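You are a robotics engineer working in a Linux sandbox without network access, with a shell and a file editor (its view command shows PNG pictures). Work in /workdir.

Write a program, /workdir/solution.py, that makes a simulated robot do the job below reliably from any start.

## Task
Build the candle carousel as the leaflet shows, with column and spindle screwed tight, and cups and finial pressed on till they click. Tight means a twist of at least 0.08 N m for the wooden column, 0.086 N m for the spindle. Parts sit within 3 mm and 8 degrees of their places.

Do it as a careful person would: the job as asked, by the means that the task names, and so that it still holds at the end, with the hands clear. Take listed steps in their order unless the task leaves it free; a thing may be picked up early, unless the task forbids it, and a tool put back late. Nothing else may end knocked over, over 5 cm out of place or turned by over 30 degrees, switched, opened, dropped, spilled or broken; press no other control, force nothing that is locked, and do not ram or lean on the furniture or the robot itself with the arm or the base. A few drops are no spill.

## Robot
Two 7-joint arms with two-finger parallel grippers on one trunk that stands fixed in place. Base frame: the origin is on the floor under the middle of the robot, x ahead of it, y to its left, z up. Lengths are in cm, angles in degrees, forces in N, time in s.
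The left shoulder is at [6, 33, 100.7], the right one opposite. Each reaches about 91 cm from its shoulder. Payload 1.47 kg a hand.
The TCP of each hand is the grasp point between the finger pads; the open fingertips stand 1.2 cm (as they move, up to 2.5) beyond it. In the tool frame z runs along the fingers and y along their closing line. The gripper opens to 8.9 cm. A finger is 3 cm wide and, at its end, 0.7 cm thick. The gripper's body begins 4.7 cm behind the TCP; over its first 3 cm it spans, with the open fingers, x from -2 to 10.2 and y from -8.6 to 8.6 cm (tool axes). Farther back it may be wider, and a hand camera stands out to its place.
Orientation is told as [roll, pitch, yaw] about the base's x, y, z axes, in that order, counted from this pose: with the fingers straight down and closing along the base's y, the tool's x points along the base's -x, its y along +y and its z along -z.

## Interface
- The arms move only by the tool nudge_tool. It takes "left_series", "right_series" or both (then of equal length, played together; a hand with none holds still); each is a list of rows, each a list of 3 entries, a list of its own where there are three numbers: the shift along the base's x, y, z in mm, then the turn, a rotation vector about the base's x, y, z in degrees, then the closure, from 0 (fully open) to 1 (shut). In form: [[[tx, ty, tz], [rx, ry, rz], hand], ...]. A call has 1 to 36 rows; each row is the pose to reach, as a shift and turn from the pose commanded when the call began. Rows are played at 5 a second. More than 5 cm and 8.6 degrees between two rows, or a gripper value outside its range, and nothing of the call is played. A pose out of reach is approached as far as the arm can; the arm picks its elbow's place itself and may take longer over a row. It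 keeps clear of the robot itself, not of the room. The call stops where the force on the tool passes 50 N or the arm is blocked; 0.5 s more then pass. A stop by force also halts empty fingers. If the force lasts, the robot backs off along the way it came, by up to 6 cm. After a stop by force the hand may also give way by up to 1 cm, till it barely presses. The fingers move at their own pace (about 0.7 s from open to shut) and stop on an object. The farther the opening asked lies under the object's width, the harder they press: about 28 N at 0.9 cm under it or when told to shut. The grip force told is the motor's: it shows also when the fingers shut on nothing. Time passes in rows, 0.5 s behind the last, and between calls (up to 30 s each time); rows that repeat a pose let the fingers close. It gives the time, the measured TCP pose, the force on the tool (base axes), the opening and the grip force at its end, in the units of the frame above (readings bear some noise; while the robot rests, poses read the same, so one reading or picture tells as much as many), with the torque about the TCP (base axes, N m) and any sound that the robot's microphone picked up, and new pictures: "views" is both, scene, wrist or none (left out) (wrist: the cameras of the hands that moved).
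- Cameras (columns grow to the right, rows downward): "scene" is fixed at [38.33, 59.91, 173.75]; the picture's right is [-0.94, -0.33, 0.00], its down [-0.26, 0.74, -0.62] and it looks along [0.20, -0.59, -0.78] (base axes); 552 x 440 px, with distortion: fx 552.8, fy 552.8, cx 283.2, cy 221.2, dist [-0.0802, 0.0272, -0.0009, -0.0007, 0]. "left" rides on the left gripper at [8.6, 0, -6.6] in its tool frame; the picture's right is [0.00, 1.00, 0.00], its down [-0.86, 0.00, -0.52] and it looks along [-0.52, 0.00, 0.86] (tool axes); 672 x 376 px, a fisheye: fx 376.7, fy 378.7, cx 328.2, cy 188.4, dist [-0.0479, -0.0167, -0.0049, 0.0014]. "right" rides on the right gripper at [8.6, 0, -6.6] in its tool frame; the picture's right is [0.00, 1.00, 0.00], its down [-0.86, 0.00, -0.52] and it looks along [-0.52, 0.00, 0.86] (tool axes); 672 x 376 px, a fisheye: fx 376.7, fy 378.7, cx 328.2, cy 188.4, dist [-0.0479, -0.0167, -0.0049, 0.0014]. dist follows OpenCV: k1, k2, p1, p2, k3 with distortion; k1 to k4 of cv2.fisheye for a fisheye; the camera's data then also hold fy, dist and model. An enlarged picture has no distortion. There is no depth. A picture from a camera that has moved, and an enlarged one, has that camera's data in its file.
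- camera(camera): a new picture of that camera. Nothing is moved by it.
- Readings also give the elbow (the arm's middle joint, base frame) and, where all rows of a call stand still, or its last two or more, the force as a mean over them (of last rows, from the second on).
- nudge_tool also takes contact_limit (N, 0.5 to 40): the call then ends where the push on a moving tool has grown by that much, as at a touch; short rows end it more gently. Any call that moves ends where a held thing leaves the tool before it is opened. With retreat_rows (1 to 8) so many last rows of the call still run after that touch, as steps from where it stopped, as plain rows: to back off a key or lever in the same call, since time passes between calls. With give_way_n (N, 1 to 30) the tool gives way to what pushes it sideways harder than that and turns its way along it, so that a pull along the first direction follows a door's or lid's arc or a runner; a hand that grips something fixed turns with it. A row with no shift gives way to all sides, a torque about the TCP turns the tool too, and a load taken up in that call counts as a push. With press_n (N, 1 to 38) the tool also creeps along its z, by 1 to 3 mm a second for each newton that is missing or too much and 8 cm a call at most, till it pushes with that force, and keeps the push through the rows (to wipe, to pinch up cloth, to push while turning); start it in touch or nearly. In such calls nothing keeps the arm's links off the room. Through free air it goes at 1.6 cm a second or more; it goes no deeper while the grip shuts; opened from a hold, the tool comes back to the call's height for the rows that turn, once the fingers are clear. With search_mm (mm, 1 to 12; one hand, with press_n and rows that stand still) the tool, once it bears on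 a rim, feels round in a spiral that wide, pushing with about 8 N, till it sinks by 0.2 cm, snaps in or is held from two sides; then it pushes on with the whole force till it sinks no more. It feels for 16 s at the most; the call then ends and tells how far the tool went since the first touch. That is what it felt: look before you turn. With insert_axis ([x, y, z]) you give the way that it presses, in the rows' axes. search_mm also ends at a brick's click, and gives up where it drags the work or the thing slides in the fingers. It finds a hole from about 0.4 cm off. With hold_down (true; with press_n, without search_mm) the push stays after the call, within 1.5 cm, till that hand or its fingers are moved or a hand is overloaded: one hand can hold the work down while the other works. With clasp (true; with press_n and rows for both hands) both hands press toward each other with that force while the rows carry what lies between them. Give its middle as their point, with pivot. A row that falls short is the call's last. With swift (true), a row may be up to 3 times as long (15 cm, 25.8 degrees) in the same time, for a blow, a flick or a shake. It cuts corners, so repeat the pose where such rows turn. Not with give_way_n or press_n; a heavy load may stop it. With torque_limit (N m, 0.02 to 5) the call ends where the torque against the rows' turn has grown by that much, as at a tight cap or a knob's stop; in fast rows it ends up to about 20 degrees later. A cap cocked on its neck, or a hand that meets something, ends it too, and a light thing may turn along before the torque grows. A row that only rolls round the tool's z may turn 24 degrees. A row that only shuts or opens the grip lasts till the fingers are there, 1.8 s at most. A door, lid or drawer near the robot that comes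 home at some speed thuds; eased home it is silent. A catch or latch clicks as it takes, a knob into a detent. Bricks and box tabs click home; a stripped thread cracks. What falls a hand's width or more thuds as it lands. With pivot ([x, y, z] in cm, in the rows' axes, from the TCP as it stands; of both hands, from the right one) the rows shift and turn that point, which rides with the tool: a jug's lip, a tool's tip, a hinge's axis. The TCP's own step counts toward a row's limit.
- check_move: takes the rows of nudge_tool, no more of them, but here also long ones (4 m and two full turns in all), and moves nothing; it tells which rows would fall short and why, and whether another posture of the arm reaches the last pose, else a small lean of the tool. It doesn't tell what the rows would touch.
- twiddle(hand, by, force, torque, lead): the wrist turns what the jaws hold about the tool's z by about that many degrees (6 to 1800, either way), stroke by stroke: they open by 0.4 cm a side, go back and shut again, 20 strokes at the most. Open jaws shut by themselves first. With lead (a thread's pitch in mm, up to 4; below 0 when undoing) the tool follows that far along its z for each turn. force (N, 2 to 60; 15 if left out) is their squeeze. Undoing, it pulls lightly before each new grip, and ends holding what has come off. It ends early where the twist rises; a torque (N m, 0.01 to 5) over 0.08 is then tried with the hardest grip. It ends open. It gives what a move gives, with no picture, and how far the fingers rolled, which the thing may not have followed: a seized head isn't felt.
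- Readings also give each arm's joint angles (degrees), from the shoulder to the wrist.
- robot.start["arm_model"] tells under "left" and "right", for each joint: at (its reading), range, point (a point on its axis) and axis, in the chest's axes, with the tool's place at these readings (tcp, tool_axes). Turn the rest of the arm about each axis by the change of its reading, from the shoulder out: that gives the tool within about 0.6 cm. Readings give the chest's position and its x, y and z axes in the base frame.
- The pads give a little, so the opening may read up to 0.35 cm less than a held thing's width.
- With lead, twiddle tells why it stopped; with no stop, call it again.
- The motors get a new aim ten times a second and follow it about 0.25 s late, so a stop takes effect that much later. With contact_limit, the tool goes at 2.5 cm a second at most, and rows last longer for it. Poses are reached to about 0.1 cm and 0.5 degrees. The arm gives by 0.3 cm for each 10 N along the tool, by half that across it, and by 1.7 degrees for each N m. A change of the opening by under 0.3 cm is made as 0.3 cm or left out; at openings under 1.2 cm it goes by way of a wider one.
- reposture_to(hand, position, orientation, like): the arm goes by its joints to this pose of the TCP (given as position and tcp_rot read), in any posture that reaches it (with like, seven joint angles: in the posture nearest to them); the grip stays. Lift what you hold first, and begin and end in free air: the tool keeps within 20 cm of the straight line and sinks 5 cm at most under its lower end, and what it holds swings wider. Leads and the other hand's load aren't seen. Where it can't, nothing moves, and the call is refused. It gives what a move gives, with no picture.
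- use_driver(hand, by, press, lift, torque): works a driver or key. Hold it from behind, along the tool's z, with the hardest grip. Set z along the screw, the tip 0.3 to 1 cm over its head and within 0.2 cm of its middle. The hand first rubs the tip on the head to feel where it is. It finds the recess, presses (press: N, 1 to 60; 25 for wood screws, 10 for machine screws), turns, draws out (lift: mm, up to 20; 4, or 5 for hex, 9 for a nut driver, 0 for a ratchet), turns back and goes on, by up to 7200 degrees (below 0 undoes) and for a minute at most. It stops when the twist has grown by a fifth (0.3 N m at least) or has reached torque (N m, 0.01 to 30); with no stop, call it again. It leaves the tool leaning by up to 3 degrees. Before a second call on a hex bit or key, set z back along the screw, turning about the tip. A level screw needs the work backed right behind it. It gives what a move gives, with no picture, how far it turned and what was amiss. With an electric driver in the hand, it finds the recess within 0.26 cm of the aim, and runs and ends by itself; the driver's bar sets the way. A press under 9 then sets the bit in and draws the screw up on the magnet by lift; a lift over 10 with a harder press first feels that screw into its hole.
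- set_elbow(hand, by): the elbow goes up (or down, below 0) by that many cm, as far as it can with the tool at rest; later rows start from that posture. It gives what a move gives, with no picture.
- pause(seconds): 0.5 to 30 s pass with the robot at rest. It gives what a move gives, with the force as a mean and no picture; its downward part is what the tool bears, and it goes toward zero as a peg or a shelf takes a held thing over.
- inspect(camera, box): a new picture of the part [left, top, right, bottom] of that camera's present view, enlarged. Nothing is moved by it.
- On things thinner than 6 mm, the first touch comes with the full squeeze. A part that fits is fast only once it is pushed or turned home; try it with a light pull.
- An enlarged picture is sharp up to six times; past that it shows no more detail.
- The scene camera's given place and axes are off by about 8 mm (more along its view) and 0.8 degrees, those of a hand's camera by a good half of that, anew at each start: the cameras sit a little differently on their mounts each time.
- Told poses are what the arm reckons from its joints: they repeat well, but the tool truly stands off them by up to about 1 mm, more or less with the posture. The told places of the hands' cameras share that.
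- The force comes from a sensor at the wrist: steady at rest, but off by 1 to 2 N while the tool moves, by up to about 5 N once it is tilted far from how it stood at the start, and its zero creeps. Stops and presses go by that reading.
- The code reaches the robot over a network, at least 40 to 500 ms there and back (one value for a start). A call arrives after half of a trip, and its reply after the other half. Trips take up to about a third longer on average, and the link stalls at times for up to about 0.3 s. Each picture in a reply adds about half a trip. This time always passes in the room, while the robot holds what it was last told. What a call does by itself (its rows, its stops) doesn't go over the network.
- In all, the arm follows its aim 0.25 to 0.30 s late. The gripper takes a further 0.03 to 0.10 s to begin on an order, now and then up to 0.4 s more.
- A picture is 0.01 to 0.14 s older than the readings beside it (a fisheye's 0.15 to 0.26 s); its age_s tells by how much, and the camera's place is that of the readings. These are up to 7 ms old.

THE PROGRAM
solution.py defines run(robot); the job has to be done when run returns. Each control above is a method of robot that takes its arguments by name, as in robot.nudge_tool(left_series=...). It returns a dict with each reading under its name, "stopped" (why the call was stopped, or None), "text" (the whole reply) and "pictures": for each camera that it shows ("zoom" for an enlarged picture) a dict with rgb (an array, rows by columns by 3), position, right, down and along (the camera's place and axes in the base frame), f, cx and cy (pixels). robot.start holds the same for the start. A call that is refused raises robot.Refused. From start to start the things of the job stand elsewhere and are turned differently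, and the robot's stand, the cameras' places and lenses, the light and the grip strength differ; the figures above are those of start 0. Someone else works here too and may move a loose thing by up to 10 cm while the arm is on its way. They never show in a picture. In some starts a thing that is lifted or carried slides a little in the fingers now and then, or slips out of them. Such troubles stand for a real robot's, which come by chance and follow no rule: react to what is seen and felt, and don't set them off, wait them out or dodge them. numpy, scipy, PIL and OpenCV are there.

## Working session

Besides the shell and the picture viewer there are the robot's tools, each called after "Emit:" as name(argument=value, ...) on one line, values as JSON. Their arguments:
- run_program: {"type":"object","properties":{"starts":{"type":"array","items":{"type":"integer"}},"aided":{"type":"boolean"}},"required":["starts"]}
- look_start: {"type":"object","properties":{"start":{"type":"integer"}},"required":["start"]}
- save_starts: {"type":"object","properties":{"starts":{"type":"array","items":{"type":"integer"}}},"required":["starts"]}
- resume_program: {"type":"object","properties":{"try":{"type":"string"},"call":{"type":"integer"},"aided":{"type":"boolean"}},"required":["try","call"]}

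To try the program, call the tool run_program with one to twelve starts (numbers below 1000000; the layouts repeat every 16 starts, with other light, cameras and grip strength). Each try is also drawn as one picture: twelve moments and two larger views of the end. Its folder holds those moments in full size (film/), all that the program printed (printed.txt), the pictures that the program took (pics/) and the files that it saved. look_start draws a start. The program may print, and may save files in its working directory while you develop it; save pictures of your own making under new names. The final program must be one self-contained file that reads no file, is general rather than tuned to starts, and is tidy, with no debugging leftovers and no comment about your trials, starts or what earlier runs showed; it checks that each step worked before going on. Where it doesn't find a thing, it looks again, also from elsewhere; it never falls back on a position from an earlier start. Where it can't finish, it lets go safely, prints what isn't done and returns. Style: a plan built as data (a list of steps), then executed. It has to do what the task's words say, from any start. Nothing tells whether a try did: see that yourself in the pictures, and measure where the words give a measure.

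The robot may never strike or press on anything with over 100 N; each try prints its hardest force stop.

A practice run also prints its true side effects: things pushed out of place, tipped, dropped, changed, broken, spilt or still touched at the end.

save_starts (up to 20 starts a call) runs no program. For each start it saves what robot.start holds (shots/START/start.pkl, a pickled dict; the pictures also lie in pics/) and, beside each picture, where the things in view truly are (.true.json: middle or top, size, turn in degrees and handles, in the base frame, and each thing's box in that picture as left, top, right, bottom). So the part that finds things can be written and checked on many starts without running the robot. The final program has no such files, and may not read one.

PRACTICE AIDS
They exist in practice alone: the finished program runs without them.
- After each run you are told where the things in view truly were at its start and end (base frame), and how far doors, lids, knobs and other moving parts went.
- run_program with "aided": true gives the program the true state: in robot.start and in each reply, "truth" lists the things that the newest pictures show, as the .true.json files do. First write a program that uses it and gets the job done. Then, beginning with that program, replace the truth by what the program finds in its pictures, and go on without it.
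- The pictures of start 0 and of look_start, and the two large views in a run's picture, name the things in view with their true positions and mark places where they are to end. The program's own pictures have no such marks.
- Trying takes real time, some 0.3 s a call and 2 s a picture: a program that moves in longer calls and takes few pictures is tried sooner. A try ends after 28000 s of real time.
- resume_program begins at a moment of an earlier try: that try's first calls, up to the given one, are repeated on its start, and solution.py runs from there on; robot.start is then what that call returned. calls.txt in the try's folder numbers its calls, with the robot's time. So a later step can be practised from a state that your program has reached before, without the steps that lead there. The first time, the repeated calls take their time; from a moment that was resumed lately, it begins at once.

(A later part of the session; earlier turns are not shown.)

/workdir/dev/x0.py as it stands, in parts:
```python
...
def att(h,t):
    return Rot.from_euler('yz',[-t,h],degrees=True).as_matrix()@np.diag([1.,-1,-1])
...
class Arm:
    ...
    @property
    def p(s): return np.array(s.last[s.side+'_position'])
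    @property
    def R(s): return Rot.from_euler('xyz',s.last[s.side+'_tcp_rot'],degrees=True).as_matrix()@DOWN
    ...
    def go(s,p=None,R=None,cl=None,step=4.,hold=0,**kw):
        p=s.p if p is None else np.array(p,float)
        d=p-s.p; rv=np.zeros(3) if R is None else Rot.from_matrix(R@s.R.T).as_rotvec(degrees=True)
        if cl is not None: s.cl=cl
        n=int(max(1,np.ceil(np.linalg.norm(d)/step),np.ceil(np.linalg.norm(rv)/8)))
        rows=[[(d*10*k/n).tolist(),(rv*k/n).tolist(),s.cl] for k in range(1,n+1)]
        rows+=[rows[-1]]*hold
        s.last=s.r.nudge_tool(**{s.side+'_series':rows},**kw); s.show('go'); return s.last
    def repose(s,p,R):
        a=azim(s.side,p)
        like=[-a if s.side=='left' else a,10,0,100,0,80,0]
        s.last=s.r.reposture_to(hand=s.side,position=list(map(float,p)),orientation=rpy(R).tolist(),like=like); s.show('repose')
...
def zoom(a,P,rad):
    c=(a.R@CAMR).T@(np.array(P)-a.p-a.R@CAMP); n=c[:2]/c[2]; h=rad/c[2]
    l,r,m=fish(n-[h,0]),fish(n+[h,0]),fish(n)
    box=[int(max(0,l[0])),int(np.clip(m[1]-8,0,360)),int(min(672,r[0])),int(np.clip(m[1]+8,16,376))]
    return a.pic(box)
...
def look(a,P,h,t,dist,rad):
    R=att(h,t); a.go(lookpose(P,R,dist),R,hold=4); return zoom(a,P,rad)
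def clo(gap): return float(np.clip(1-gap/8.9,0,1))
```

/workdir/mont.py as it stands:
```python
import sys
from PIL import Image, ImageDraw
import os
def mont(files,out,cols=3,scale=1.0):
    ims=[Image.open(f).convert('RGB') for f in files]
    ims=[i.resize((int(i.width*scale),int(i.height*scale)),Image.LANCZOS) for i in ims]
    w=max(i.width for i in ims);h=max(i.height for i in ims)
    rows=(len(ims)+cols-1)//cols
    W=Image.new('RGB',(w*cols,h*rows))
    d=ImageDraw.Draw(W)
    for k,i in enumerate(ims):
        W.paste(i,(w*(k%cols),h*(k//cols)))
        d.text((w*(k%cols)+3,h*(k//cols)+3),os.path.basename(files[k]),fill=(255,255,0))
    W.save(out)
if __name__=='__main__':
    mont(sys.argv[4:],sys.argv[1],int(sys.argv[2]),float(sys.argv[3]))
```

```bash
cd /workdir; d=$(ls -d runs/* | tail -1); head -32 $d/printed.txt | cut -c1-250; ls $d/pics | grep png
```

```text
repose right t 3.5 [56.0, -20.0, 98.0] [0.2, 0.0, -159.9] F [0.0, 0.1, -0.1] T [-0.01, 0.01, 0.0] gap 8.87 0.1 q [19.5, 8.5, -5.1, 104.5, 0.6, 67.1, -5.9] None []
go right t 6.0 [70.34, -8.39, 83.96] [-0.2, 0.0, -159.9] F [-0.1, -0.1, 0.1] T [0.01, -0.01, 0.0] gap 2.48 0.0 q [19.8, 53.1, 1.9, 58.6, -1.4, 68.2, 1.4] None ["right joints allow a turn about the tool's z of: [190.0, -190.0]"]
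3.56 times; it has an f, cx and cy of its own
go right t 10.9 [70.45, -8.43, 78.6] [-0.1, 0.0, -159.9] F [0.1, 0.0, 0.6] T [0.0, 0.0, 0.01] gap 2.48 0.0 q [19.8, 57.0, 1.8, 60.7, -1.6, 62.4, 1.4] stopped in row 21 (right hand): the force on the tool changed by as much as was asked; the commanded
go right t 12.4 [70.44, -8.42, 78.87] [-0.2, 0.0, -159.9] F [0.0, 0.1, 0.2] T [-0.02, 0.02, 0.0] gap 2.48 0.1 q [19.8, 56.7, 1.9, 60.7, -1.6, 62.6, 1.4] None ["right joints allow a turn about the tool's z of: [190.0, -190.0]"]
go right t 14.2 [70.42, -8.37, 78.87] [-0.2, 0.0, -159.9] F [-0.7, 1.4, -0.1] T [0.0, 0.02, 0.02] gap 0.54 27.0 q [19.8, 56.7, 1.9, 60.7, -1.6, 62.6, 1.4] None ["right joints allow a turn about the tool's z of: [190.0, -190.0]"]
go right t 15.9 [70.44, -8.47, 79.86] [-0.2, 0.0, -159.9] F [-0.1, 0.2, -3.4] T [-0.03, 0.0, 0.0] gap 0.54 27.2 q [19.7, 55.9, 1.9, 60.5, -1.6, 63.6, 1.4] None ["right joints allow a turn about the tool's z of: [190.0, -190.0]"]
go right t 19.4 [61.0, -4.9, 79.83] [-0.2, 0.0, -159.9] F [-0.1, 0.0, -3.5] T [0.0, 0.0, 0.01] gap 0.54 27.2 q [24.8, 39.4, 2.8, 89.6, -2.1, 51.0, 8.2] None ["right joints allow a turn about the tool's z of: [190.0, -210.0]"]
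go right t 21.1 [61.01, -4.89, 78.87] [-0.1, 0.0, -159.9] F [0.0, 0.0, -3.3] T [-0.01, 0.03, 0.0] gap 0.54 27.5 q [24.8, 40.3, 2.7, 89.8, -2.1, 49.9, 8.2] None ["right joints allow a turn about the tool's z of: [190.0, -210.0]"]
go right t 22.8 [61.0, -4.89, 78.87] [-0.1, 0.0, -159.9] F [0.1, -0.2, 0.3] T [0.03, 0.03, 0.0] gap 2.99 0.1 q [24.8, 40.3, 2.7, 89.8, -2.1, 49.9, 8.2] None ["right joints allow a turn about the tool's z of: [190.0, -210.0]"]
go right t 24.2 [61.01, -4.93, 88.94] [-0.2, 0.1, -159.9] F [-0.2, -0.2, 0.0] T [0.05, -0.02, 0.0] gap 2.99 0.0 q [24.5, 32.5, 3.2, 85.1, -1.8, 62.3, 8.0] None ["right joints allow a turn about the tool's z of: [180.0, -200.0]"]
go right t 26.7 [57.57, -6.96, 85.76] [-0.2, 30.9, -150.2] F [0.0, 0.0, 0.4] T [-0.01, 0.04, 0.01] gap 8.87 0.0 q [18.4, 16.4, 8.2, 130.2, 0.4, 2.7, -4.6] None ["right joints allow a turn about the tool's z of: [230.0, -220.0]"]
go right t 30.6 [59.71, -3.47, 86.45] [0.0, 20.1, 129.8] F [-0.1, 0.1, -0.4] T [-0.04, 0.01, -0.01] gap 8.87 0.0 q [61.9, 36.8, -33.9, 92.4, -0.6, 53.7, 84.6] None ["right joints allow a turn about the tool's z of: [120.0, -280.0]"]
go right t 33.6 [59.68, -3.49, 86.52] [0.2, 9.8, -149.8] F [-0.1, -0.1, 0.1] T [0.01, 0.0, 0.01] gap 8.87 0.1 q [35.7, 26.9, -7.9, 101.3, 5.2, 42.4, -4.7] None ["right joints allow a turn about the tool's z of: [210.0, -200.0]"]
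go right t 37.3 [61.76, -6.92, 86.4] [-0.1, 20.2, -70.0] F [0.0, -0.4, 0.5] T [0.04, 0.0, 0.01] gap 8.87 0.0 q [8.4, 35.0, 13.1, 88.2, 14.9, 58.7, -98.8] None ["right joints allow a turn about the tool's z of: [290.0, -110.0]"]
go right t 41.2 [62.44, -4.07, 86.52] [0.1, 0.1, -149.8] F [-0.1, -0.1, 0.4] T [0.02, 0.01, 0.0] gap 8.87 0.1 q [33.0, 37.7, -8.0, 81.1, 5.4, 61.5, -6.1] None ["right joints allow a turn about the tool's z of: [200.0, -190.0]"]
go right t 44.3 [53.61, -9.3, 88.7] [-0.4, 49.6, -150.6] F [-0.1, 0.1, 0.4] T [-0.01, 0.06, -0.01] gap 8.87 0.1 q [-25.3, 17.8, 56.6, 148.7, 19.0, -30.7, -27.6] None ["right joints allow a turn about the tool's z of: [300.0, -180.0]"]
go right t 46.7 [57.62, -6.97, 95.9] [-0.1, 31.5, -149.8] F [-0.3, -0.1, 0.2] T [0.02, 0.0, 0.0] gap 8.87 0.1 q [9.5, 4.6, 17.2, 126.4, 2.6, 17.8, -6.2] None ["right joints allow a turn about the tool's z of: [180.0, -170.0]"]
go right t 51.8 [60.22, -4.73, 86.67] [0.2, 4.7, -19.9] F [-0.3, -0.2, 0.1] T [0.04, -0.04, 0.0] gap 8.87 0.1 q [7.6, 37.8, 25.3, 83.7, -12.8, 64.8, -125.8] None ["right joints allow a turn about the tool's z of: [330.0, -60.0]"]
go right t 56.1 [60.22, -4.71, 86.71] [-0.3, 10.0, -150.3] F [-0.2, 0.0, 0.4] T [-0.01, -0.02, 0.0] gap 8.87 0.0 q [25.7, 26.2, 1.9, 101.8, -0.2, 42.0, -2.2] None ["right joints allow a turn about the tool's z of: [210.0, -200.0]"]
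go right t 61.0 [60.87, -5.78, 86.5] [-0.1, 5.1, 80.2] F [-0.2, -0.1, 0.2] T [0.01, -0.01, 0.0] gap 8.87 0.1 q [44.5, 37.6, -22.5, 83.5, 10.3, 64.4, 121.0] None ["right joints allow a turn about the tool's z of: [70.0, -320.0]"]
go right t 64.6 [55.0, -40.01, 99.95] [0.3, 30.0, -180.0] F [-0.4, 0.2, -0.3] T [-0.04, -0.02, -0.02] gap 8.87 0.0 q [41.1, -21.2, -49.0, 137.3, -23.7, 28.6, 8.0] None ["right joints allow a turn about the tool's z of: [190.0, -210.0]"]
repose left t 68.6 [56.01, 14.96, 100.01] [0.1, 20.0, 150.1] F [0.0, 0.1, 0.2] T [0.0, 0.02, 0.0] gap 8.87 0.1 q [1.3, -2.7, 17.1, 121.0, 7.1, 42.2, -15.9] None []
go left t 71.3 [57.54, -2.99, 85.86] [-0.3, 30.9, 149.7] F [0.3, 0.4, 0.4] T [-0.04, 0.09, -0.03] gap 8.87 0.0 q [26.5, 24.0, 6.8, 117.2, -26.6, 8.9, 27.1] None ["left joints allow a turn about the tool's z of: [230.0, -220.0]"]
go left t 75.1 [59.77, -6.52, 86.46] [0.4, 20.1, -129.8] F [-0.1, 0.2, 0.4] T [-0.03, 0.0, -0.02] gap 8.87 0.1 q [51.0, 46.5, -13.4, 69.2, -11.5, 65.8, 96.6] None ["left joints allow a turn about the tool's z of: [290.0, -100.0]"]
go left t 78.2 [59.77, -6.57, 86.45] [-0.1, 10.1, 150.1] F [0.1, 0.4, 0.5] T [-0.06, 0.03, -0.01] gap 8.87 0.0 q [29.2, 37.4, 9.9, 84.9, -9.7, 48.4, 12.4] None ["left joints allow a turn about the tool's z of: [210.0, -190.0]"]
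go left t 81.8 [61.71, -3.06, 86.44] [-0.2, 20.0, 70.1] F [0.2, 0.3, 0.5] T [-0.04, 0.03, 0.0] gap 8.87 0.1 q [3.1, 47.4, 35.6, 76.5, -6.6, 58.9, -78.4] None ["left joints allow a turn about the tool's z of: [110.0, -280.0]"]
go left t 85.7 [62.43, -5.87, 86.5] [0.2, 0.0, 149.7] F [-0.1, 0.3, 0.2] T [-0.04, -0.02, 0.0] gap 8.87 0.0 q [28.9, 51.3, 10.3, 58.3, -8.2, 71.1, 7.8] None ["left joints allow a turn about the tool's z of: [190.0, -180.0]"]
go left t 88.8 [53.61, -0.76, 88.79] [0.2, 49.8, 150.2] F [0.5, 0.2, 0.1] T [-0.02, 0.09, -0.03] gap 8.87 0.0 q [77.4, 23.7, -47.6, 137.7, -21.4, -26.5, 34.2] None ["left joints allow a turn about the tool's z of: [310.0, -290.0]"]
go left t 91.2 [57.61, -3.02, 95.85] [-0.2, 30.9, 150.0] F [0.3, 0.5, 0.0] T [-0.06, 0.06, -0.03] gap 8.87 0.0 q [30.2, 13.6, 5.1, 113.9, -10.5, 22.0, 13.6] None ["left joints allow a turn about the tool's z of: [220.0, -210.0]"]
go left t 96.2 [60.23, -5.25, 86.6] [-0.2, 5.3, 20.0] F [-0.1, 0.3, 0.4] T [-0.04, -0.02, 0.01] gap 8.87 0.0 q [16.9, 51.4, 30.0, 62.4, -19.2, 74.0, -116.8] None ["left joints allow a turn about the tool's z of: [60.0, -310.0]"]
go left t 100.5 [60.31, -5.21, 86.59] [0.4, 9.9, 150.2] F [0.0, 0.6, 0.3] T [-0.08, 0.01, -0.01] gap 8.87 0.1 q [31.4, 36.3, 5.0, 85.9, -4.7, 48.0, 8.2] None ["left joints allow a turn about the tool's z of: [200.0, -190.0]"]
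000_left.png
000_right.png
000_scene.png
004_zoom.png
017_zoom.png
019_zoom.png
023_zoom.png
026_zoom.png
028_zoom.png
031_zoom.png
034_zoom.png
038_zoom.png
043_zoom.png
046_zoom.png
050_zoom.png
052_zoom.png
055_zoom.png
057_zoom.png
060_zoom.png
064_zoom.png
```

```bash
cd /workdir; grep stopped runs/005_start0/printed.txt | cut -c150-; cat > dev/v0.py <<'E'
import numpy as np, cv2, json, glob
from scipy.spatial.transform import Rotation as Rot
from scipy.optimize import least_squares
from PIL import Image
class View:
    def __init__(s,path,mount=np.zeros(6)):
        d=json.load(open(path.replace('.png','.json'))); s.d=d
        s.rgb=np.array(Image.open(path).convert('RGB')); s.path=path
        s.C0=np.array(d['position']); M=np.array([d['right'],d['down'],d['along']]).T
        s.M0=Rot.from_matrix(M).as_matrix(); s.f=d['f']; s.c=np.array([d['cx'],d['cy']])
        s.img=cv2.GaussianBlur(np.sqrt(s.rgb.astype(np.float32)+8)*16,(0,0),1.0)
        s.set(mount)
    def set(s,m):
        s.C=s.C0+s.M0@m[:3]; s.M=s.M0@Rot.from_rotvec(m[3:6],degrees=True).as_matrix()
    def proj(s,P):
        c=(np.asarray(P,float)-s.C)@s.M
        return c[...,:2]/c[...,2:]*s.f+s.c-PP
    def ray(s,px):
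        n=(np.array(px,float)-s.c+PP)/s.f; d=s.M@np.array([n[0],n[1],1]); return d/np.linalg.norm(d)
    def onz(s,px,z):
        d=s.ray(px); return s.C+d*(z-s.C[2])/d[2]
PP=0.5
def circle(c,r,n):
    a=np.arange(n)*2*np.pi/n; u=np.c_[np.cos(a),np.sin(a),0*a]
    return np.array(c)+r*u, np.c_[-u[:,1],u[:,0],0*a]
def search(v,P,T,rng):
    p=v.proj(P); t=v.proj(P+T*.01)-p; t/=np.linalg.norm(t,axis=1)[:,None]; n=np.c_[t[:,1],-t[:,0]]
    k=np.arange(-rng-2,rng+3)
    q=(p[:,None]+k[None,:,None]*n[:,None]).astype(np.float32)
    pr=sum(cv2.remap(v.img,*(q+(o*t[:,None]).astype(np.float32)).transpose(2,0,1),cv2.INTER_LINEAR,borderMode=cv2.BORDER_REPLICATE) for o in(-1.5,0,1.5))/3
    g=np.linalg.norm(pr[:,2:]-pr[:,:-2],axis=2)/2
    i=g[:,1:-1].argmax(1)+1; r=np.arange(len(p))
    a,b,c=g[r,i-1],g[r,i],g[r,i+1]
    off=k[i+1]+np.clip((a-c)/(2*(a-2*b+c)-1e-9),-.5,.5)
    h,w=v.img.shape[:2]
    ok=(b>3)&(p[:,0]>3)&(p[:,1]>3)&(p[:,0]<w-4)&(p[:,1]<h-4)
    return p+off[:,None]*n,n,ok
def draw(v,P,im=None,col=(0,255,0)):
    im=v.rgb.copy() if im is None else im
    for p in v.proj(P):
        x,y=int(round(p[0])),int(round(p[1]))
        if 0<=x<im.shape[1] and 0<=y<im.shape[0]: im[y,x]=col
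    return im
def tile(ims,cols,out):
    h=max(i.shape[0] for i in ims);w=max(i.shape[1] for i in ims)
    W=np.zeros((h*((len(ims)+cols-1)//cols),w*cols,3),np.uint8)
    for k,i in enumerate(ims): W[h*(k//cols):h*(k//cols)+i.shape[0],w*(k%cols):w*(k%cols)+i.shape[1]]=i
    Image.fromarray(W).save(out)
E
python3 mont.py pics/m.png 3 .75 runs/005_start0/pics/0{04,17,26,28,46,55}_zoom.png
```

```text
 stopped in row 21 (right hand): the force on the tool changed by as much as was asked; the commanded pose now lies on the row's line, as far along as the tool got ["right joints allow a turn about the tool's z of: [190.0, -190.0]", "stopped in row 21 (right hand): the force on the tool changed by as much as was asked; the commanded pose now lies on the row's line, as far along as the tool got"]
```

View /workdir/pics/m.png

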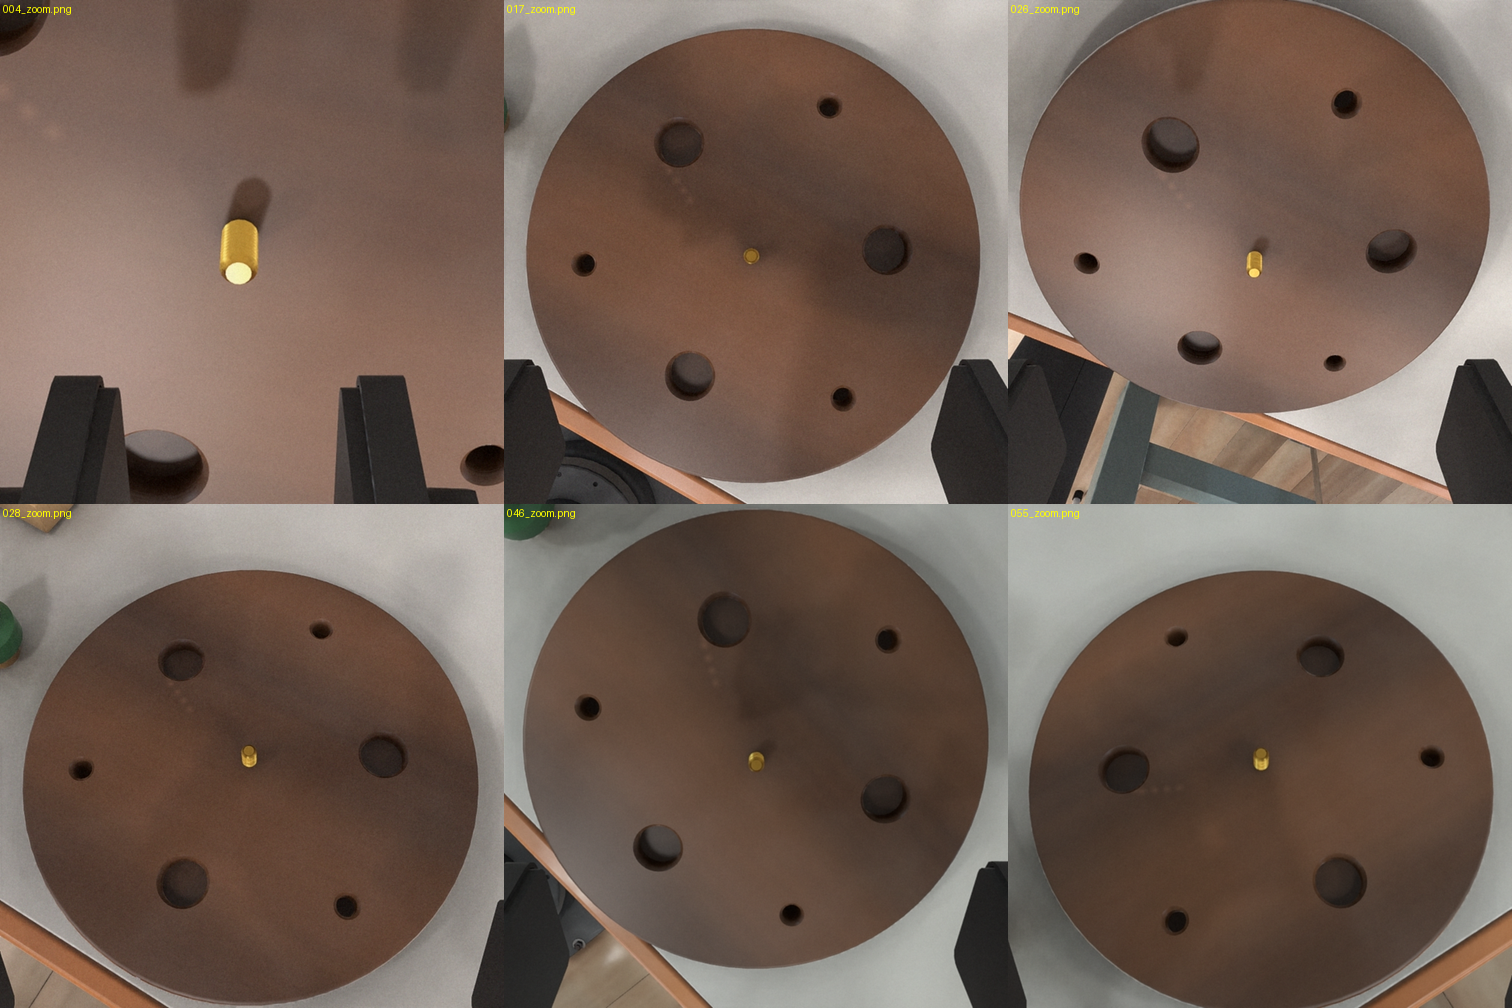

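```bash
cd /workdir/dev; cat > cal0.py <<'E'
from v0 import *
import v0,sys
np.set_printoptions(precision=3,suppress=True,linewidth=150)
fs=sorted(glob.glob('../runs/005_start0/pics/*_zoom.png'))[1:]
def model(b,g):
    P=[];T=[]
    def add(c,r,n):
        p,t=circle(c,r,n);P.append(p);T.append(t)
    add(b[:3]-[0,0,g[5]],g[0],120)
    for k in range(6):
        a=np.radians(b[3]+60*k); u=np.array([np.cos(a),np.sin(a),0])
        if k%2==0: add(b[:3]+u*g[1]-[0,0,g[6]],g[2],24)
        else: add(b[:3]+u*g[3]-[0,0,g[7]],g[4],36)
    return np.vstack(P),np.vstack(T)
out={}
for side,f in(('right',fs[:8]),('left',fs[8:])):
    vs=[View(x) for x in f]
    x=np.r_[np.zeros(6),61,-4.9,76,2,9.5,7.1,.42,5.6,1.0,0,0,0]
    for rng in(20,12,6,4,3,2,2):
        obs=[]
        for v in vs:
            v.set(x[:6]); obs.append(search(v,*model(x[6:10],x[10:]),rng))
        def res(x,split=False):
            P,_=model(x[6:10],x[10:]);o=[]
            for v,(q,n,ok) in zip(vs,obs):
                v.set(x[:6]); o.append((((v.proj(P)-q)*n).sum(1))[ok])
            return o if split else np.concatenate(o)
        x=least_squares(res,x,loss='cauchy',f_scale=rng/4).x
    print(side,x[:6],x[6:10],x[10:],[round(float(np.median(abs(r))),2) for r in res(x,True)])
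    out[side]=x[:6].tolist()
    for v,(q,n,ok) in zip(vs,obs):
        v.set(x[:6])
        r=least_squares(lambda d:(((v.proj(model(x[6:10]+d,x[10:])[0])-q)*n).sum(1))[ok],np.zeros(4),loss='cauchy',f_scale=.5)
        print('   ',r.x*[10,10,10,1],np.median(abs(r.fun)))
json.dump(out,open('mount0.json','w'))
v=View('../runs/005_start0/pics/017_zoom.png');w=View('../runs/005_start0/pics/026_zoom.png')
cr=lambda v,x,y:cv2.resize(v.rgb[y-45:y+45,x-45:x+45],None,fx=4,fy=4,interpolation=cv2.INTER_CUBIC)
tile([cr(v,433,143),cr(v,248,501),cr(w,450,136),cr(w,216,191),cr(w,100,90),cr(w,255,462)],3,'../pics/m.png')
E
python3 cal0.py
```

```text
right [ 0.351 -0.131  0.154  0.176 -0.614  0.347] [60.988 -4.798 53.659  2.225] [  9.414   6.98    0.391   5.589   1.034 -22.313 -22.21  -22.336] [1.51, 0.27, 0.23, 0.32, 0.92, 0.22, 0.83, 0.38]
    [ 0.645 -0.047 -0.271 -0.04 ] 0.1887719772690754
    [-0.039  0.087 -0.063 -0.012] 0.19525916244046954
    [-0.057 -0.036  0.108  0.018] 0.18635081769371142
    [ 0.248  0.049  0.187 -0.004] 0.3266368348551173
    [ 0.336 -0.232 -0.548 -0.052] 0.19665994493767436
    [ 0.016  0.062  0.043 -0.01 ] 0.15025749168553373
    [-0.171 -0.197 -0.27  -0.017] 0.2863951984101595
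    [-0.026  0.107  0.022 -0.008] 0.2672618530278136
left [-0.031  0.124  0.589  0.808 -0.074  0.348] [61.019 -4.941 42.767  2.242] [  9.424   6.978   0.388   5.587   1.035 -33.155 -33.084 -33.216] [0.31, 0.23, 0.37, 0.33, 0.44, 0.15, 0.56, 0.81]
    [-0.122  0.001 -0.113 -0.018] 0.18352677151642932
    [ 0.008  0.074  0.003 -0.008] 0.17104854464376126
    [-0.073 -0.041 -0.23  -0.035] 0.16175758117070654
    [0.128 0.046 0.167 0.009] 0.24467334774612742
    [-0.046 -0.023  0.308  0.04 ] 0.36132651535918514
    [-0.013  0.023 -0.069 -0.009] 0.14667686673501154
    [ 0.051 -0.154  0.147 -0.008] 0.20637723624627205
    [ 0.294 -0.01   0.065 -0.034] 0.3105321624607606
```

View /workdir/pics/m.png

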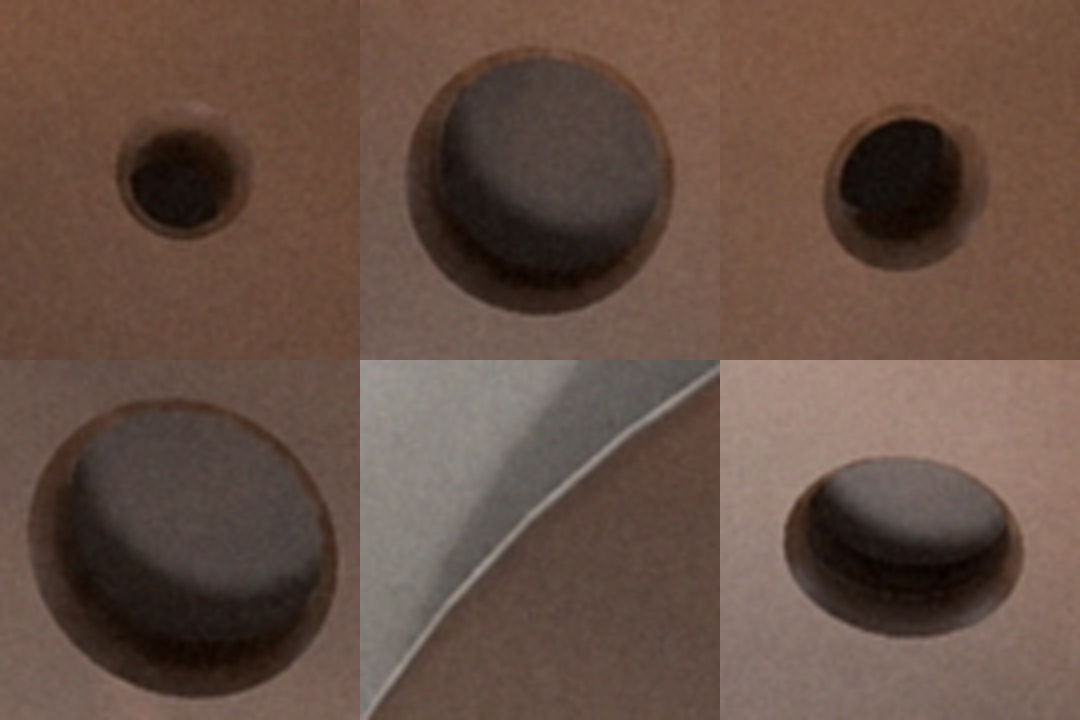

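```bash
cd /workdir/dev; python3 -c "
from v0 import *
v=View('../runs/003_start0/pics/006_zoom.png')
P=np.array([v.onz(np.array(p)-[1104,443],76.4) for p in [(1396,540),(1353,608),(1309,684),(1261,764),(1350,803)]]);print(P-P[2]+[75.4,22.7,76.4])
v=View('../runs/003_start0/pics/008_zoom.png')
print(v.onz((720-552,968-886),74)-v.onz((801-552,1059-886),74.9)+[82.1,-35.3,74.9])
"
```

```text
[[74.72377281 13.00059006 76.4       ]
 [75.15368615 17.74104406 76.4       ]
 [75.4        22.7        76.4       ]
 [75.73031333 27.67267444 76.4       ]
 [70.30109407 28.06556954 76.4       ]]
[ 88.81855521 -40.94552216  74.        ]
```

```bash
cd /workdir/dev; cat >> v0.py <<'E'
def height(v,px,xy):
    d=v.ray(px); t=(np.array(xy[:2])-v.C[:2])@d[:2]/(d[:2]@d[:2]); return v.C[2]+t*d[2]
E
python3 -c "
from v0 import *
v=View('../runs/003_start0/pics/006_zoom.png')
o=np.array([1104,443])
s=v.onz((1261,764)-o,76.4);c=v.onz((1350,803)-o,76.4);k=v.onz((1309,684)-o,76.4)
print(height(v,(1210,645)-o,s),height(v,(1228,686)-o,s),height(v,(1325,730)-o,c),height(v,(1330,746)-o,c),height(v,(1289,626)-o,k))
"
```

```text
90.15963847004039 85.7380803436112 85.38696512256743 83.54732153195324 83.17254132033244
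```

```bash
cd /workdir; cat dev/x0.py - > solution.py <<'E'
def run(robot):
    t0=time.time()
    L=Arm(robot,'left');R=Arm(robot,'right')
    R.repose([50,-30,105],att(20,0))
    L.repose([50,30,105],att(-20,0))
    def show(A,B,xy,ztip,gap,h,t,mid,rad,sg):
        Ra=att(h,t); tip=np.array([*xy,ztip]); p=tip-Ra[:,2]*2.3
        A.go([p[0],p[1],100],Ra,cl=clo(gap))
        A.go(p+[0,0,3],hold=3); zoom(A,tip,3.5)
        A.go(p,step=1,hold=2); A.go(cl=1,hold=3)
        A.go([p[0],p[1],100],hold=3); zoom(A,A.p+Ra[:,2]*2.3+[0,0,mid],rad)
        Q=att(-90*sg,90)@att(h,0).T
        H=np.array([52,0,97.]); off=Q@(Ra[:,2]*2.3+[0,0,mid])
        A.go(H-off,Q@Ra,hold=2)
        look(B,H,90*sg,31,19,rad)
        Q2=att(-90*sg,130)@att(h,0).T
        A.go(H-Q2@(Ra[:,2]*2.3+[0,0,mid]),Q2@Ra,hold=4); zoom(B,H,rad)
        B.go([50,-30*sg,108],att(20*sg,0))
        A.go([p[0],p[1],100],Ra)
        A.go(p+[0,0,3],hold=2)
        A.go(p,step=.5,contact_limit=5); A.go(cl=clo(gap),hold=2)
        A.go([p[0],p[1],100])
    show(L,R,(60.4,8.6),75.4,5,-30,0,1.8,4.5,1)
    show(L,R,(69.5,13.0),77.2,4,-10,0,-.5,2.7,1)
    show(L,R,(75.1,17.7),79.5,3,-5,0,-1,5,1)
    show(L,R,(70.3,28.0),80.5,4,-5,0,-1,6,1)
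    show(L,R,(75.7,27.7),83,3.5,-5,0,-1,8.5,1)
    L.go([50,30,108],att(-20,0))
    show(R,L,(74.1,-25.7),76,4,5,0,-.3,5,-1)
    show(R,L,(82.1,-35.3),74.55,7.5,0,15,0,4,-1)
    show(R,L,(88.8,-40.9),74.8,4,-5,30,0.5,2.5,-1)
    show(R,L,(60.8,-35.3),77,3,99,0,0,9,-1)
    print(time.time()-t0)
E
sed -i 's/Q=att(-90\*sg,90)@att(h,0).T/Q=att(-90*sg,90)@(att(h,0) if h<90 else att(h-90,0)).T/; s/Q2=att(-90\*sg,130)@att(h,0).T/Q2=att(-90*sg,130)@(att(h,0) if h<90 else att(h-90,0)).T/; s/H=np.array(\[52,0,97.\])/H=np.array([42,0,102.])/' solution.py
```

```text
(no output)
```

Emit:
run_program(starts=[0], aided=true)

```text
start 0: the program crashed; ended at 283 s after 145 calls; force stops 0; side effects: none; picture: runs/006_start0/film.png
truly, at the start (base frame, cm): carousel base middle [70.4, -8.4, 75.6], turned -88.0 degrees; slim candle middle [74.9, 12.8, 78.4], turned -93.0 degrees; wooden tree middle [60.4, 8.6, 77.2], turned -83.0 degrees; slim candle middle [75.1, 17.7, 78.4], turned -93.0 degrees; wooden tree middle [54.3, 17.0, 77.2], turned -115.0 degrees; slim candle middle [75.4, 22.7, 78.4], turned -93.0 degrees; wooden tree middle [61.5, 18.3, 77.2], turned -76.0 degrees; scalloped disc middle [82.1, -35.3, 74.4], turned -90.0 degrees; vane hub middle [74.1, -25.7, 75.7], turned -88.0 degrees; vane middle [56.6, -44.4, 76.6], turned -81.0 degrees; vane middle [62.1, -43.5, 76.6], turned -81.0 degrees; vane middle [67.5, -42.7, 76.6], turned -81.0 degrees; vane middle [54.8, -32.9, 76.6], turned 99.0 degrees; vane middle [60.3, -32.1, 76.6], turned 99.0 degrees; vane middle [65.7, -31.2, 76.6], turned 99.0 degrees; candle cup middle [69.5, 13.0, 76.6], turned -93.0 degrees
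truly, at the end (base frame, cm): carousel base middle [70.4, -8.4, 75.6], turned -88.0 degrees; slim candle middle [74.8, 12.8, 78.4], turned -93.0 degrees; wooden tree middle [60.3, 8.6, 77.2], turned -84.0 degrees; slim candle middle [74.3, 18.0, 79.1], turned -104.0 degrees; wooden tree middle [54.3, 17.0, 77.2], turned -115.0 degrees; slim candle middle [75.4, 22.7, 78.4], turned -93.0 degrees; wooden tree middle [61.5, 18.3, 77.2], turned -76.0 degrees; scalloped disc middle [20.5, -1.4, 5.0], turned 147.0 degrees; vane hub middle [74.1, -25.7, 75.7], turned -86.0 degrees; vane middle [56.6, -44.4, 76.6], turned -81.0 degrees; vane middle [62.1, -43.5, 76.6], turned -81.0 degrees; vane middle [67.5, -42.7, 76.6], turned -81.0 degrees; vane middle [54.8, -32.9, 76.6], turned 99.0 degrees; vane middle [60.3, -32.1, 76.6], turned 99.0 degrees; vane middle [65.7, -31.2, 76.6], turned 99.0 degrees; candle cup middle [69.5, 13.0, 76.6], turned -94.0 degrees
, 117.6, 78.9, 144.5, 19.7, 20.9, -128.2] None ["right joints allow a turn about the tool's z of: [340.0, -40.0]"]
go left t 271.6 [41.93, 3.76, 110.89] [-0.2, 30.8, 90.1] F [-0.3, 0.0, 0.4] T [0.02, -0.03, 0.05] gap 3.47 0.0 q [22.3, -16.0, 4.1, 117.7, 31.1, 66.5, -73.1] None ["left joints allow a turn about the tool's z of: [100.0, -250.0]"]
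go right t 274.3 [42.01, -0.4, 100.15] [179.9, 20.1, 90.3] F [-0.6, -1.6, 0.6] T [-0.24, 0.12, 0.03] gap 0.0 21.8 q [-46.2, 117.7, 69.9, 118.2, 51.8, 73.3, -166.9] None ["right joints allow a turn about the tool's z of: [350.0, 0.0]"]
go left t 277.4 [50.04, 30.07, 108.0] [0.4, 0.4, 160.1] F [0.1, -0.1, 0.9] T [0.02, 0.0, 0.01] gap 3.47 0.0 q [1.8, -7.5, 1.6, 106.6, 0.7, 80.6, -16.6] None ["left joints allow a turn about the tool's z of: [160.0, -190.0]"]
go right t 281.5 [79.6, -33.89, 100.15] [-23.5, 45.5, 168.6] F [-0.3, -0.8, 0.3] T [0.06, 0.03, 0.06] gap 0.0 22.1 q [-20.5, 70.8, 91.0, 28.1, 108.3, -58.3, -170.9] None ['right hand out of reach, approached as far as the arm can: row 16 (row 16: the arm is stretched; short by 1.0 cm and 2.0 degrees)', "right joints allow a turn about the tool's z of: [350.0, -10.0]"]
go right t 282.6 [80.19, -34.35, 98.21] [-23.7, 45.8, 168.7] F [-0.1, 0.0, 0.6] T [0.01, 0.1, 0.02] gap 0.0 22.5 q [-22.6, 76.9, 107.0, 33.1, 90.8, -60.5, -168.3] None ['right hand out of reach, approached as far as the arm can: row 1 (row 1: the arm is stretched; short by 1.9 cm and 0.0 degrees)', "right joints allow a turn about the tool's z of: [350.0, -10.0]"]
Traceback (most recent call last):
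  File "solution.py", line 86, in run
    show(R,L,(88.8,-40.9),74.8,4,-5,30,0.5,2.5,-1)
    ~~~~^^^^^^^^^^^^^^^^^^^^^^^^^^^^^^^^^^^^^^^^^^
  File "solution.py", line 76, in show
    A.go(p,step=.5,contact_limit=5); A.go(cl=clo(gap),hold=2)
    ~~~~^^^^^^^^^^^^^^^^^^^^^^^^^^^
  File "solution.py", line 28, in go
    s.last=s.r.nudge_tool(**{s.side+'_series':rows},**kw); s.show('go'); return s.last
           ~~~~~~~~~~~~~~^^^^^^^^^^^^^^^^^^^^^^^^^^^^^^^^
Refused: the rows must be a list of 1 to 36 entries
```

```bash
cd /workdir; d=runs/006_start0; ls $d/pics | grep zoom.png | tr '\n' ' '; grep -n "go" $d/printed.txt | sed 's/ q \[.*\] None/ /; s/T \[[^]]*\]//; s/"[a-z]* joints allow[^"]*"//' | awk 'NR>=76' | cut -c1-200 | grep -v "go left"; grep -o "gap [0-9.]* 2[0-9.]*" $d/printed.txt | cut -d' ' -f2 | uniq | tr '\n' ' '; python3 mont.py pics/m.png 4 .7 $(ls $d/pics/*zoom.png | head -20)
```

```text
006_zoom.png 011_zoom.png 015_zoom.png 018_zoom.png 030_zoom.png 035_zoom.png 039_zoom.png 041_zoom.png 053_zoom.png 058_zoom.png 062_zoom.png 065_zoom.png 076_zoom.png 081_zoom.png 085_zoom.png 087_zoom.png 098_zoom.png 103_zoom.png 107_zoom.png 109_zoom.png 121_zoom.png 126_zoom.png 130_zoom.png 132_zoom.png 142_zoom.png 147_zoom.png 150_zoom.png 153_zoom.png 163_zoom.png 167_zoom.png 171_zoom.png 173_zoom.png 78:go right t 195.4 [73.97, -25.75, 98.78] [0.1, 0.0, -174.6] F [-0.3, -0.2, -0.5]  gap 1.97 27.8  ['right hand out of reach, approached as far as the arm can: row 6 (row 6: the arm is stretched; shor
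79:go right t 199.9 [42.01, -2.63, 101.98] [156.0, 89.9, 66.1] F [-0.1, -1.3, 0.8]  gap 1.97 28.3  []
81:go right t 206.1 [42.01, -2.0, 100.32] [179.9, 49.9, 90.0] F [-0.1, -1.5, 0.5]  gap 1.97 27.8  []
83:go right t 213.4 [73.77, -25.41, 99.95] [-0.9, 1.1, -174.5] F [-0.1, -0.2, -0.8]  gap 1.97 28.0  ['right hand out of reach, approached as far as the arm can: row 18 (row 18: the arm is stretched; s
84:go right t 215.5 [74.09, -25.69, 81.45] [-0.9, 0.9, -174.5] F [-0.2, -0.3, -0.3]  gap 1.97 28.3  []
85:go right t 217.6 [74.17, -25.68, 78.36] [-0.8, 0.9, -174.5] F [-0.7, 0.1, 2.3]  gap 1.97 27.5  []
86:go right t 219.3 [74.09, -25.7, 78.22] [-0.7, 0.9, -174.5] F [-0.5, -0.4, 0.1]  gap 3.94 0.0  []
87:go right t 221.4 [74.0, -25.72, 99.94] [-0.7, 1.1, -174.5] F [-0.2, -0.2, 0.1]  gap 3.94 0.0  []
88:go right t 222.7 [77.61, -30.51, 99.96] [-0.3, 7.8, -177.2] F [-0.3, -0.1, 0.1]  gap 7.48 0.1  ['right hand out of reach, approached as far as the arm can: row 3 (row 3: the arm is stretched; short
89:go right t 225.2 [81.5, -35.3, 79.78] [-0.2, 7.8, -177.3] F [-0.2, -0.3, 0.1]  gap 7.48 0.1  []
90:go right t 227.2 [81.54, -35.28, 76.76] [-0.2, 7.8, -177.3] F [-0.3, -0.2, 0.3]  gap 7.48 0.1  []
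91:go right t 228.9 [81.56, -35.29, 76.78] [-0.2, 7.8, -177.3] F [-0.4, -0.1, 2.3]  gap 5.81 27.9  []
92:go right t 230.2 [81.35, -35.34, 84.45] [-0.5, 8.0, -177.3] F [-0.3, -0.1, -0.1]  gap 5.81 28.3  ['right hand out of reach, approached as far as the arm can: row 3 (row 3: the arm is stretched; sho
93:go right t 233.5 [54.97, -13.13, 95.77] [-50.5, 67.3, -165.1] F [-0.4, -1.1, 1.1]  gap 0.0 21.8 q [-65.0, 17.0, 70.4, 134.5, 92.6, 49.9, -123.8] stopped in row 11 (right hand): the held thing left 
95:go right t 240.7 [41.99, -1.31, 100.16] [179.9, 34.9, 89.9] F [-0.3, -1.7, 0.8]  gap 0.0 21.9  []
97:go right t 248.2 [81.22, -35.07, 100.07] [-0.7, 15.6, -179.9] F [-0.1, -0.1, -0.1]  gap 0.0 22.7  ['right hand out of reach, approached as far as the arm can: row 19 (row 19: the arm is stretched; 
98:go right t 250.5 [81.53, -35.3, 79.65] [-0.7, 15.6, -179.9] F [-0.2, -0.1, 0.3]  gap 0.0 21.9  []
99:go right t 252.4 [81.49, -35.29, 76.83] [-0.7, 15.5, -179.9] F [-0.6, -0.1, 0.8]  gap 0.0 21.7  []
100:go right t 254.2 [81.46, -35.29, 76.81] [-0.7, 15.5, -179.8] F [-0.2, -0.2, 0.1]  gap 7.48 0.1  []
101:go right t 256.3 [81.34, -35.32, 99.95] [-0.6, 15.7, -179.9] F [-0.4, 0.0, 0.1]  gap 7.48 0.0  []
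102:go right t 257.3 [82.72, -36.61, 99.87] [-0.5, 18.7, 178.9] F [-0.3, 0.2, -0.3]  gap 4.01 0.1  ['right hand out of reach, approached as far as the arm can: row 1 (row 1: the arm is stretched; shor
103:go right t 258.9 [85.26, -38.86, 88.67] [-0.3, 19.0, 179.0] F [-0.1, 0.1, 0.4]  gap 4.01 0.0  ['right hand out of reach, approached as far as the arm can: row 4 (row 4: the arm is stretched; short
104:go right t 260.6 [85.64, -39.29, 85.99] [-0.5, 19.3, 178.9] F [-0.4, 0.0, 0.3]  gap 4.01 0.1  ['right hand out of reach, approached as far as the arm can: row 4 (row 4: the arm is stretched; short
105:go right t 262.5 [85.64, -39.28, 85.97] [-0.5, 19.3, 178.9] F [-0.5, -0.2, 0.2]  gap 0.0 21.7  []
106:go right t 263.4 [85.59, -39.33, 86.35] [-0.5, 19.2, 178.9] F [-0.7, -0.1, 0.2]  gap 0.0 22.1  ['right hand out of reach, approached as far as the arm can: row 1 (row 1: the arm is stretched; shor
107:go right t 268.1 [42.0, -1.45, 100.92] [179.9, 59.9, 89.7] F [-0.2, -1.8, 1.1]  gap 0.0 22.4  []
109:go right t 274.3 [42.01, -0.4, 100.15] [179.9, 20.1, 90.3] F [-0.6, -1.6, 0.6]  gap 0.0 21.8  []
111:go right t 281.5 [79.6, -33.89, 100.15] [-23.5, 45.5, 168.6] F [-0.3, -0.8, 0.3]  gap 0.0 22.1  ['right hand out of reach, approached as far as the arm can: row 16 (row 16: the arm is stretched; s
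112:go right t 282.6 [80.19, -34.35, 98.21] [-23.7, 45.8, 168.7] F [-0.1, 0.0, 0.6]  gap 0.0 22.5  ['right hand out of reach, approached as far as the arm can: row 1 (row 1: the arm is stretched; shor
122:    A.go(p,step=.5,contact_limit=5); A.go(cl=clo(gap),hold=2)
124:  File "solution.py", line 28, in go
125:    s.last=s.r.nudge_tool(**{s.side+'_series':rows},**kw); s.show('go'); return s.last
2.96 2.01 1.39 2.41 1.6 1.97 5.81 0.0 
```

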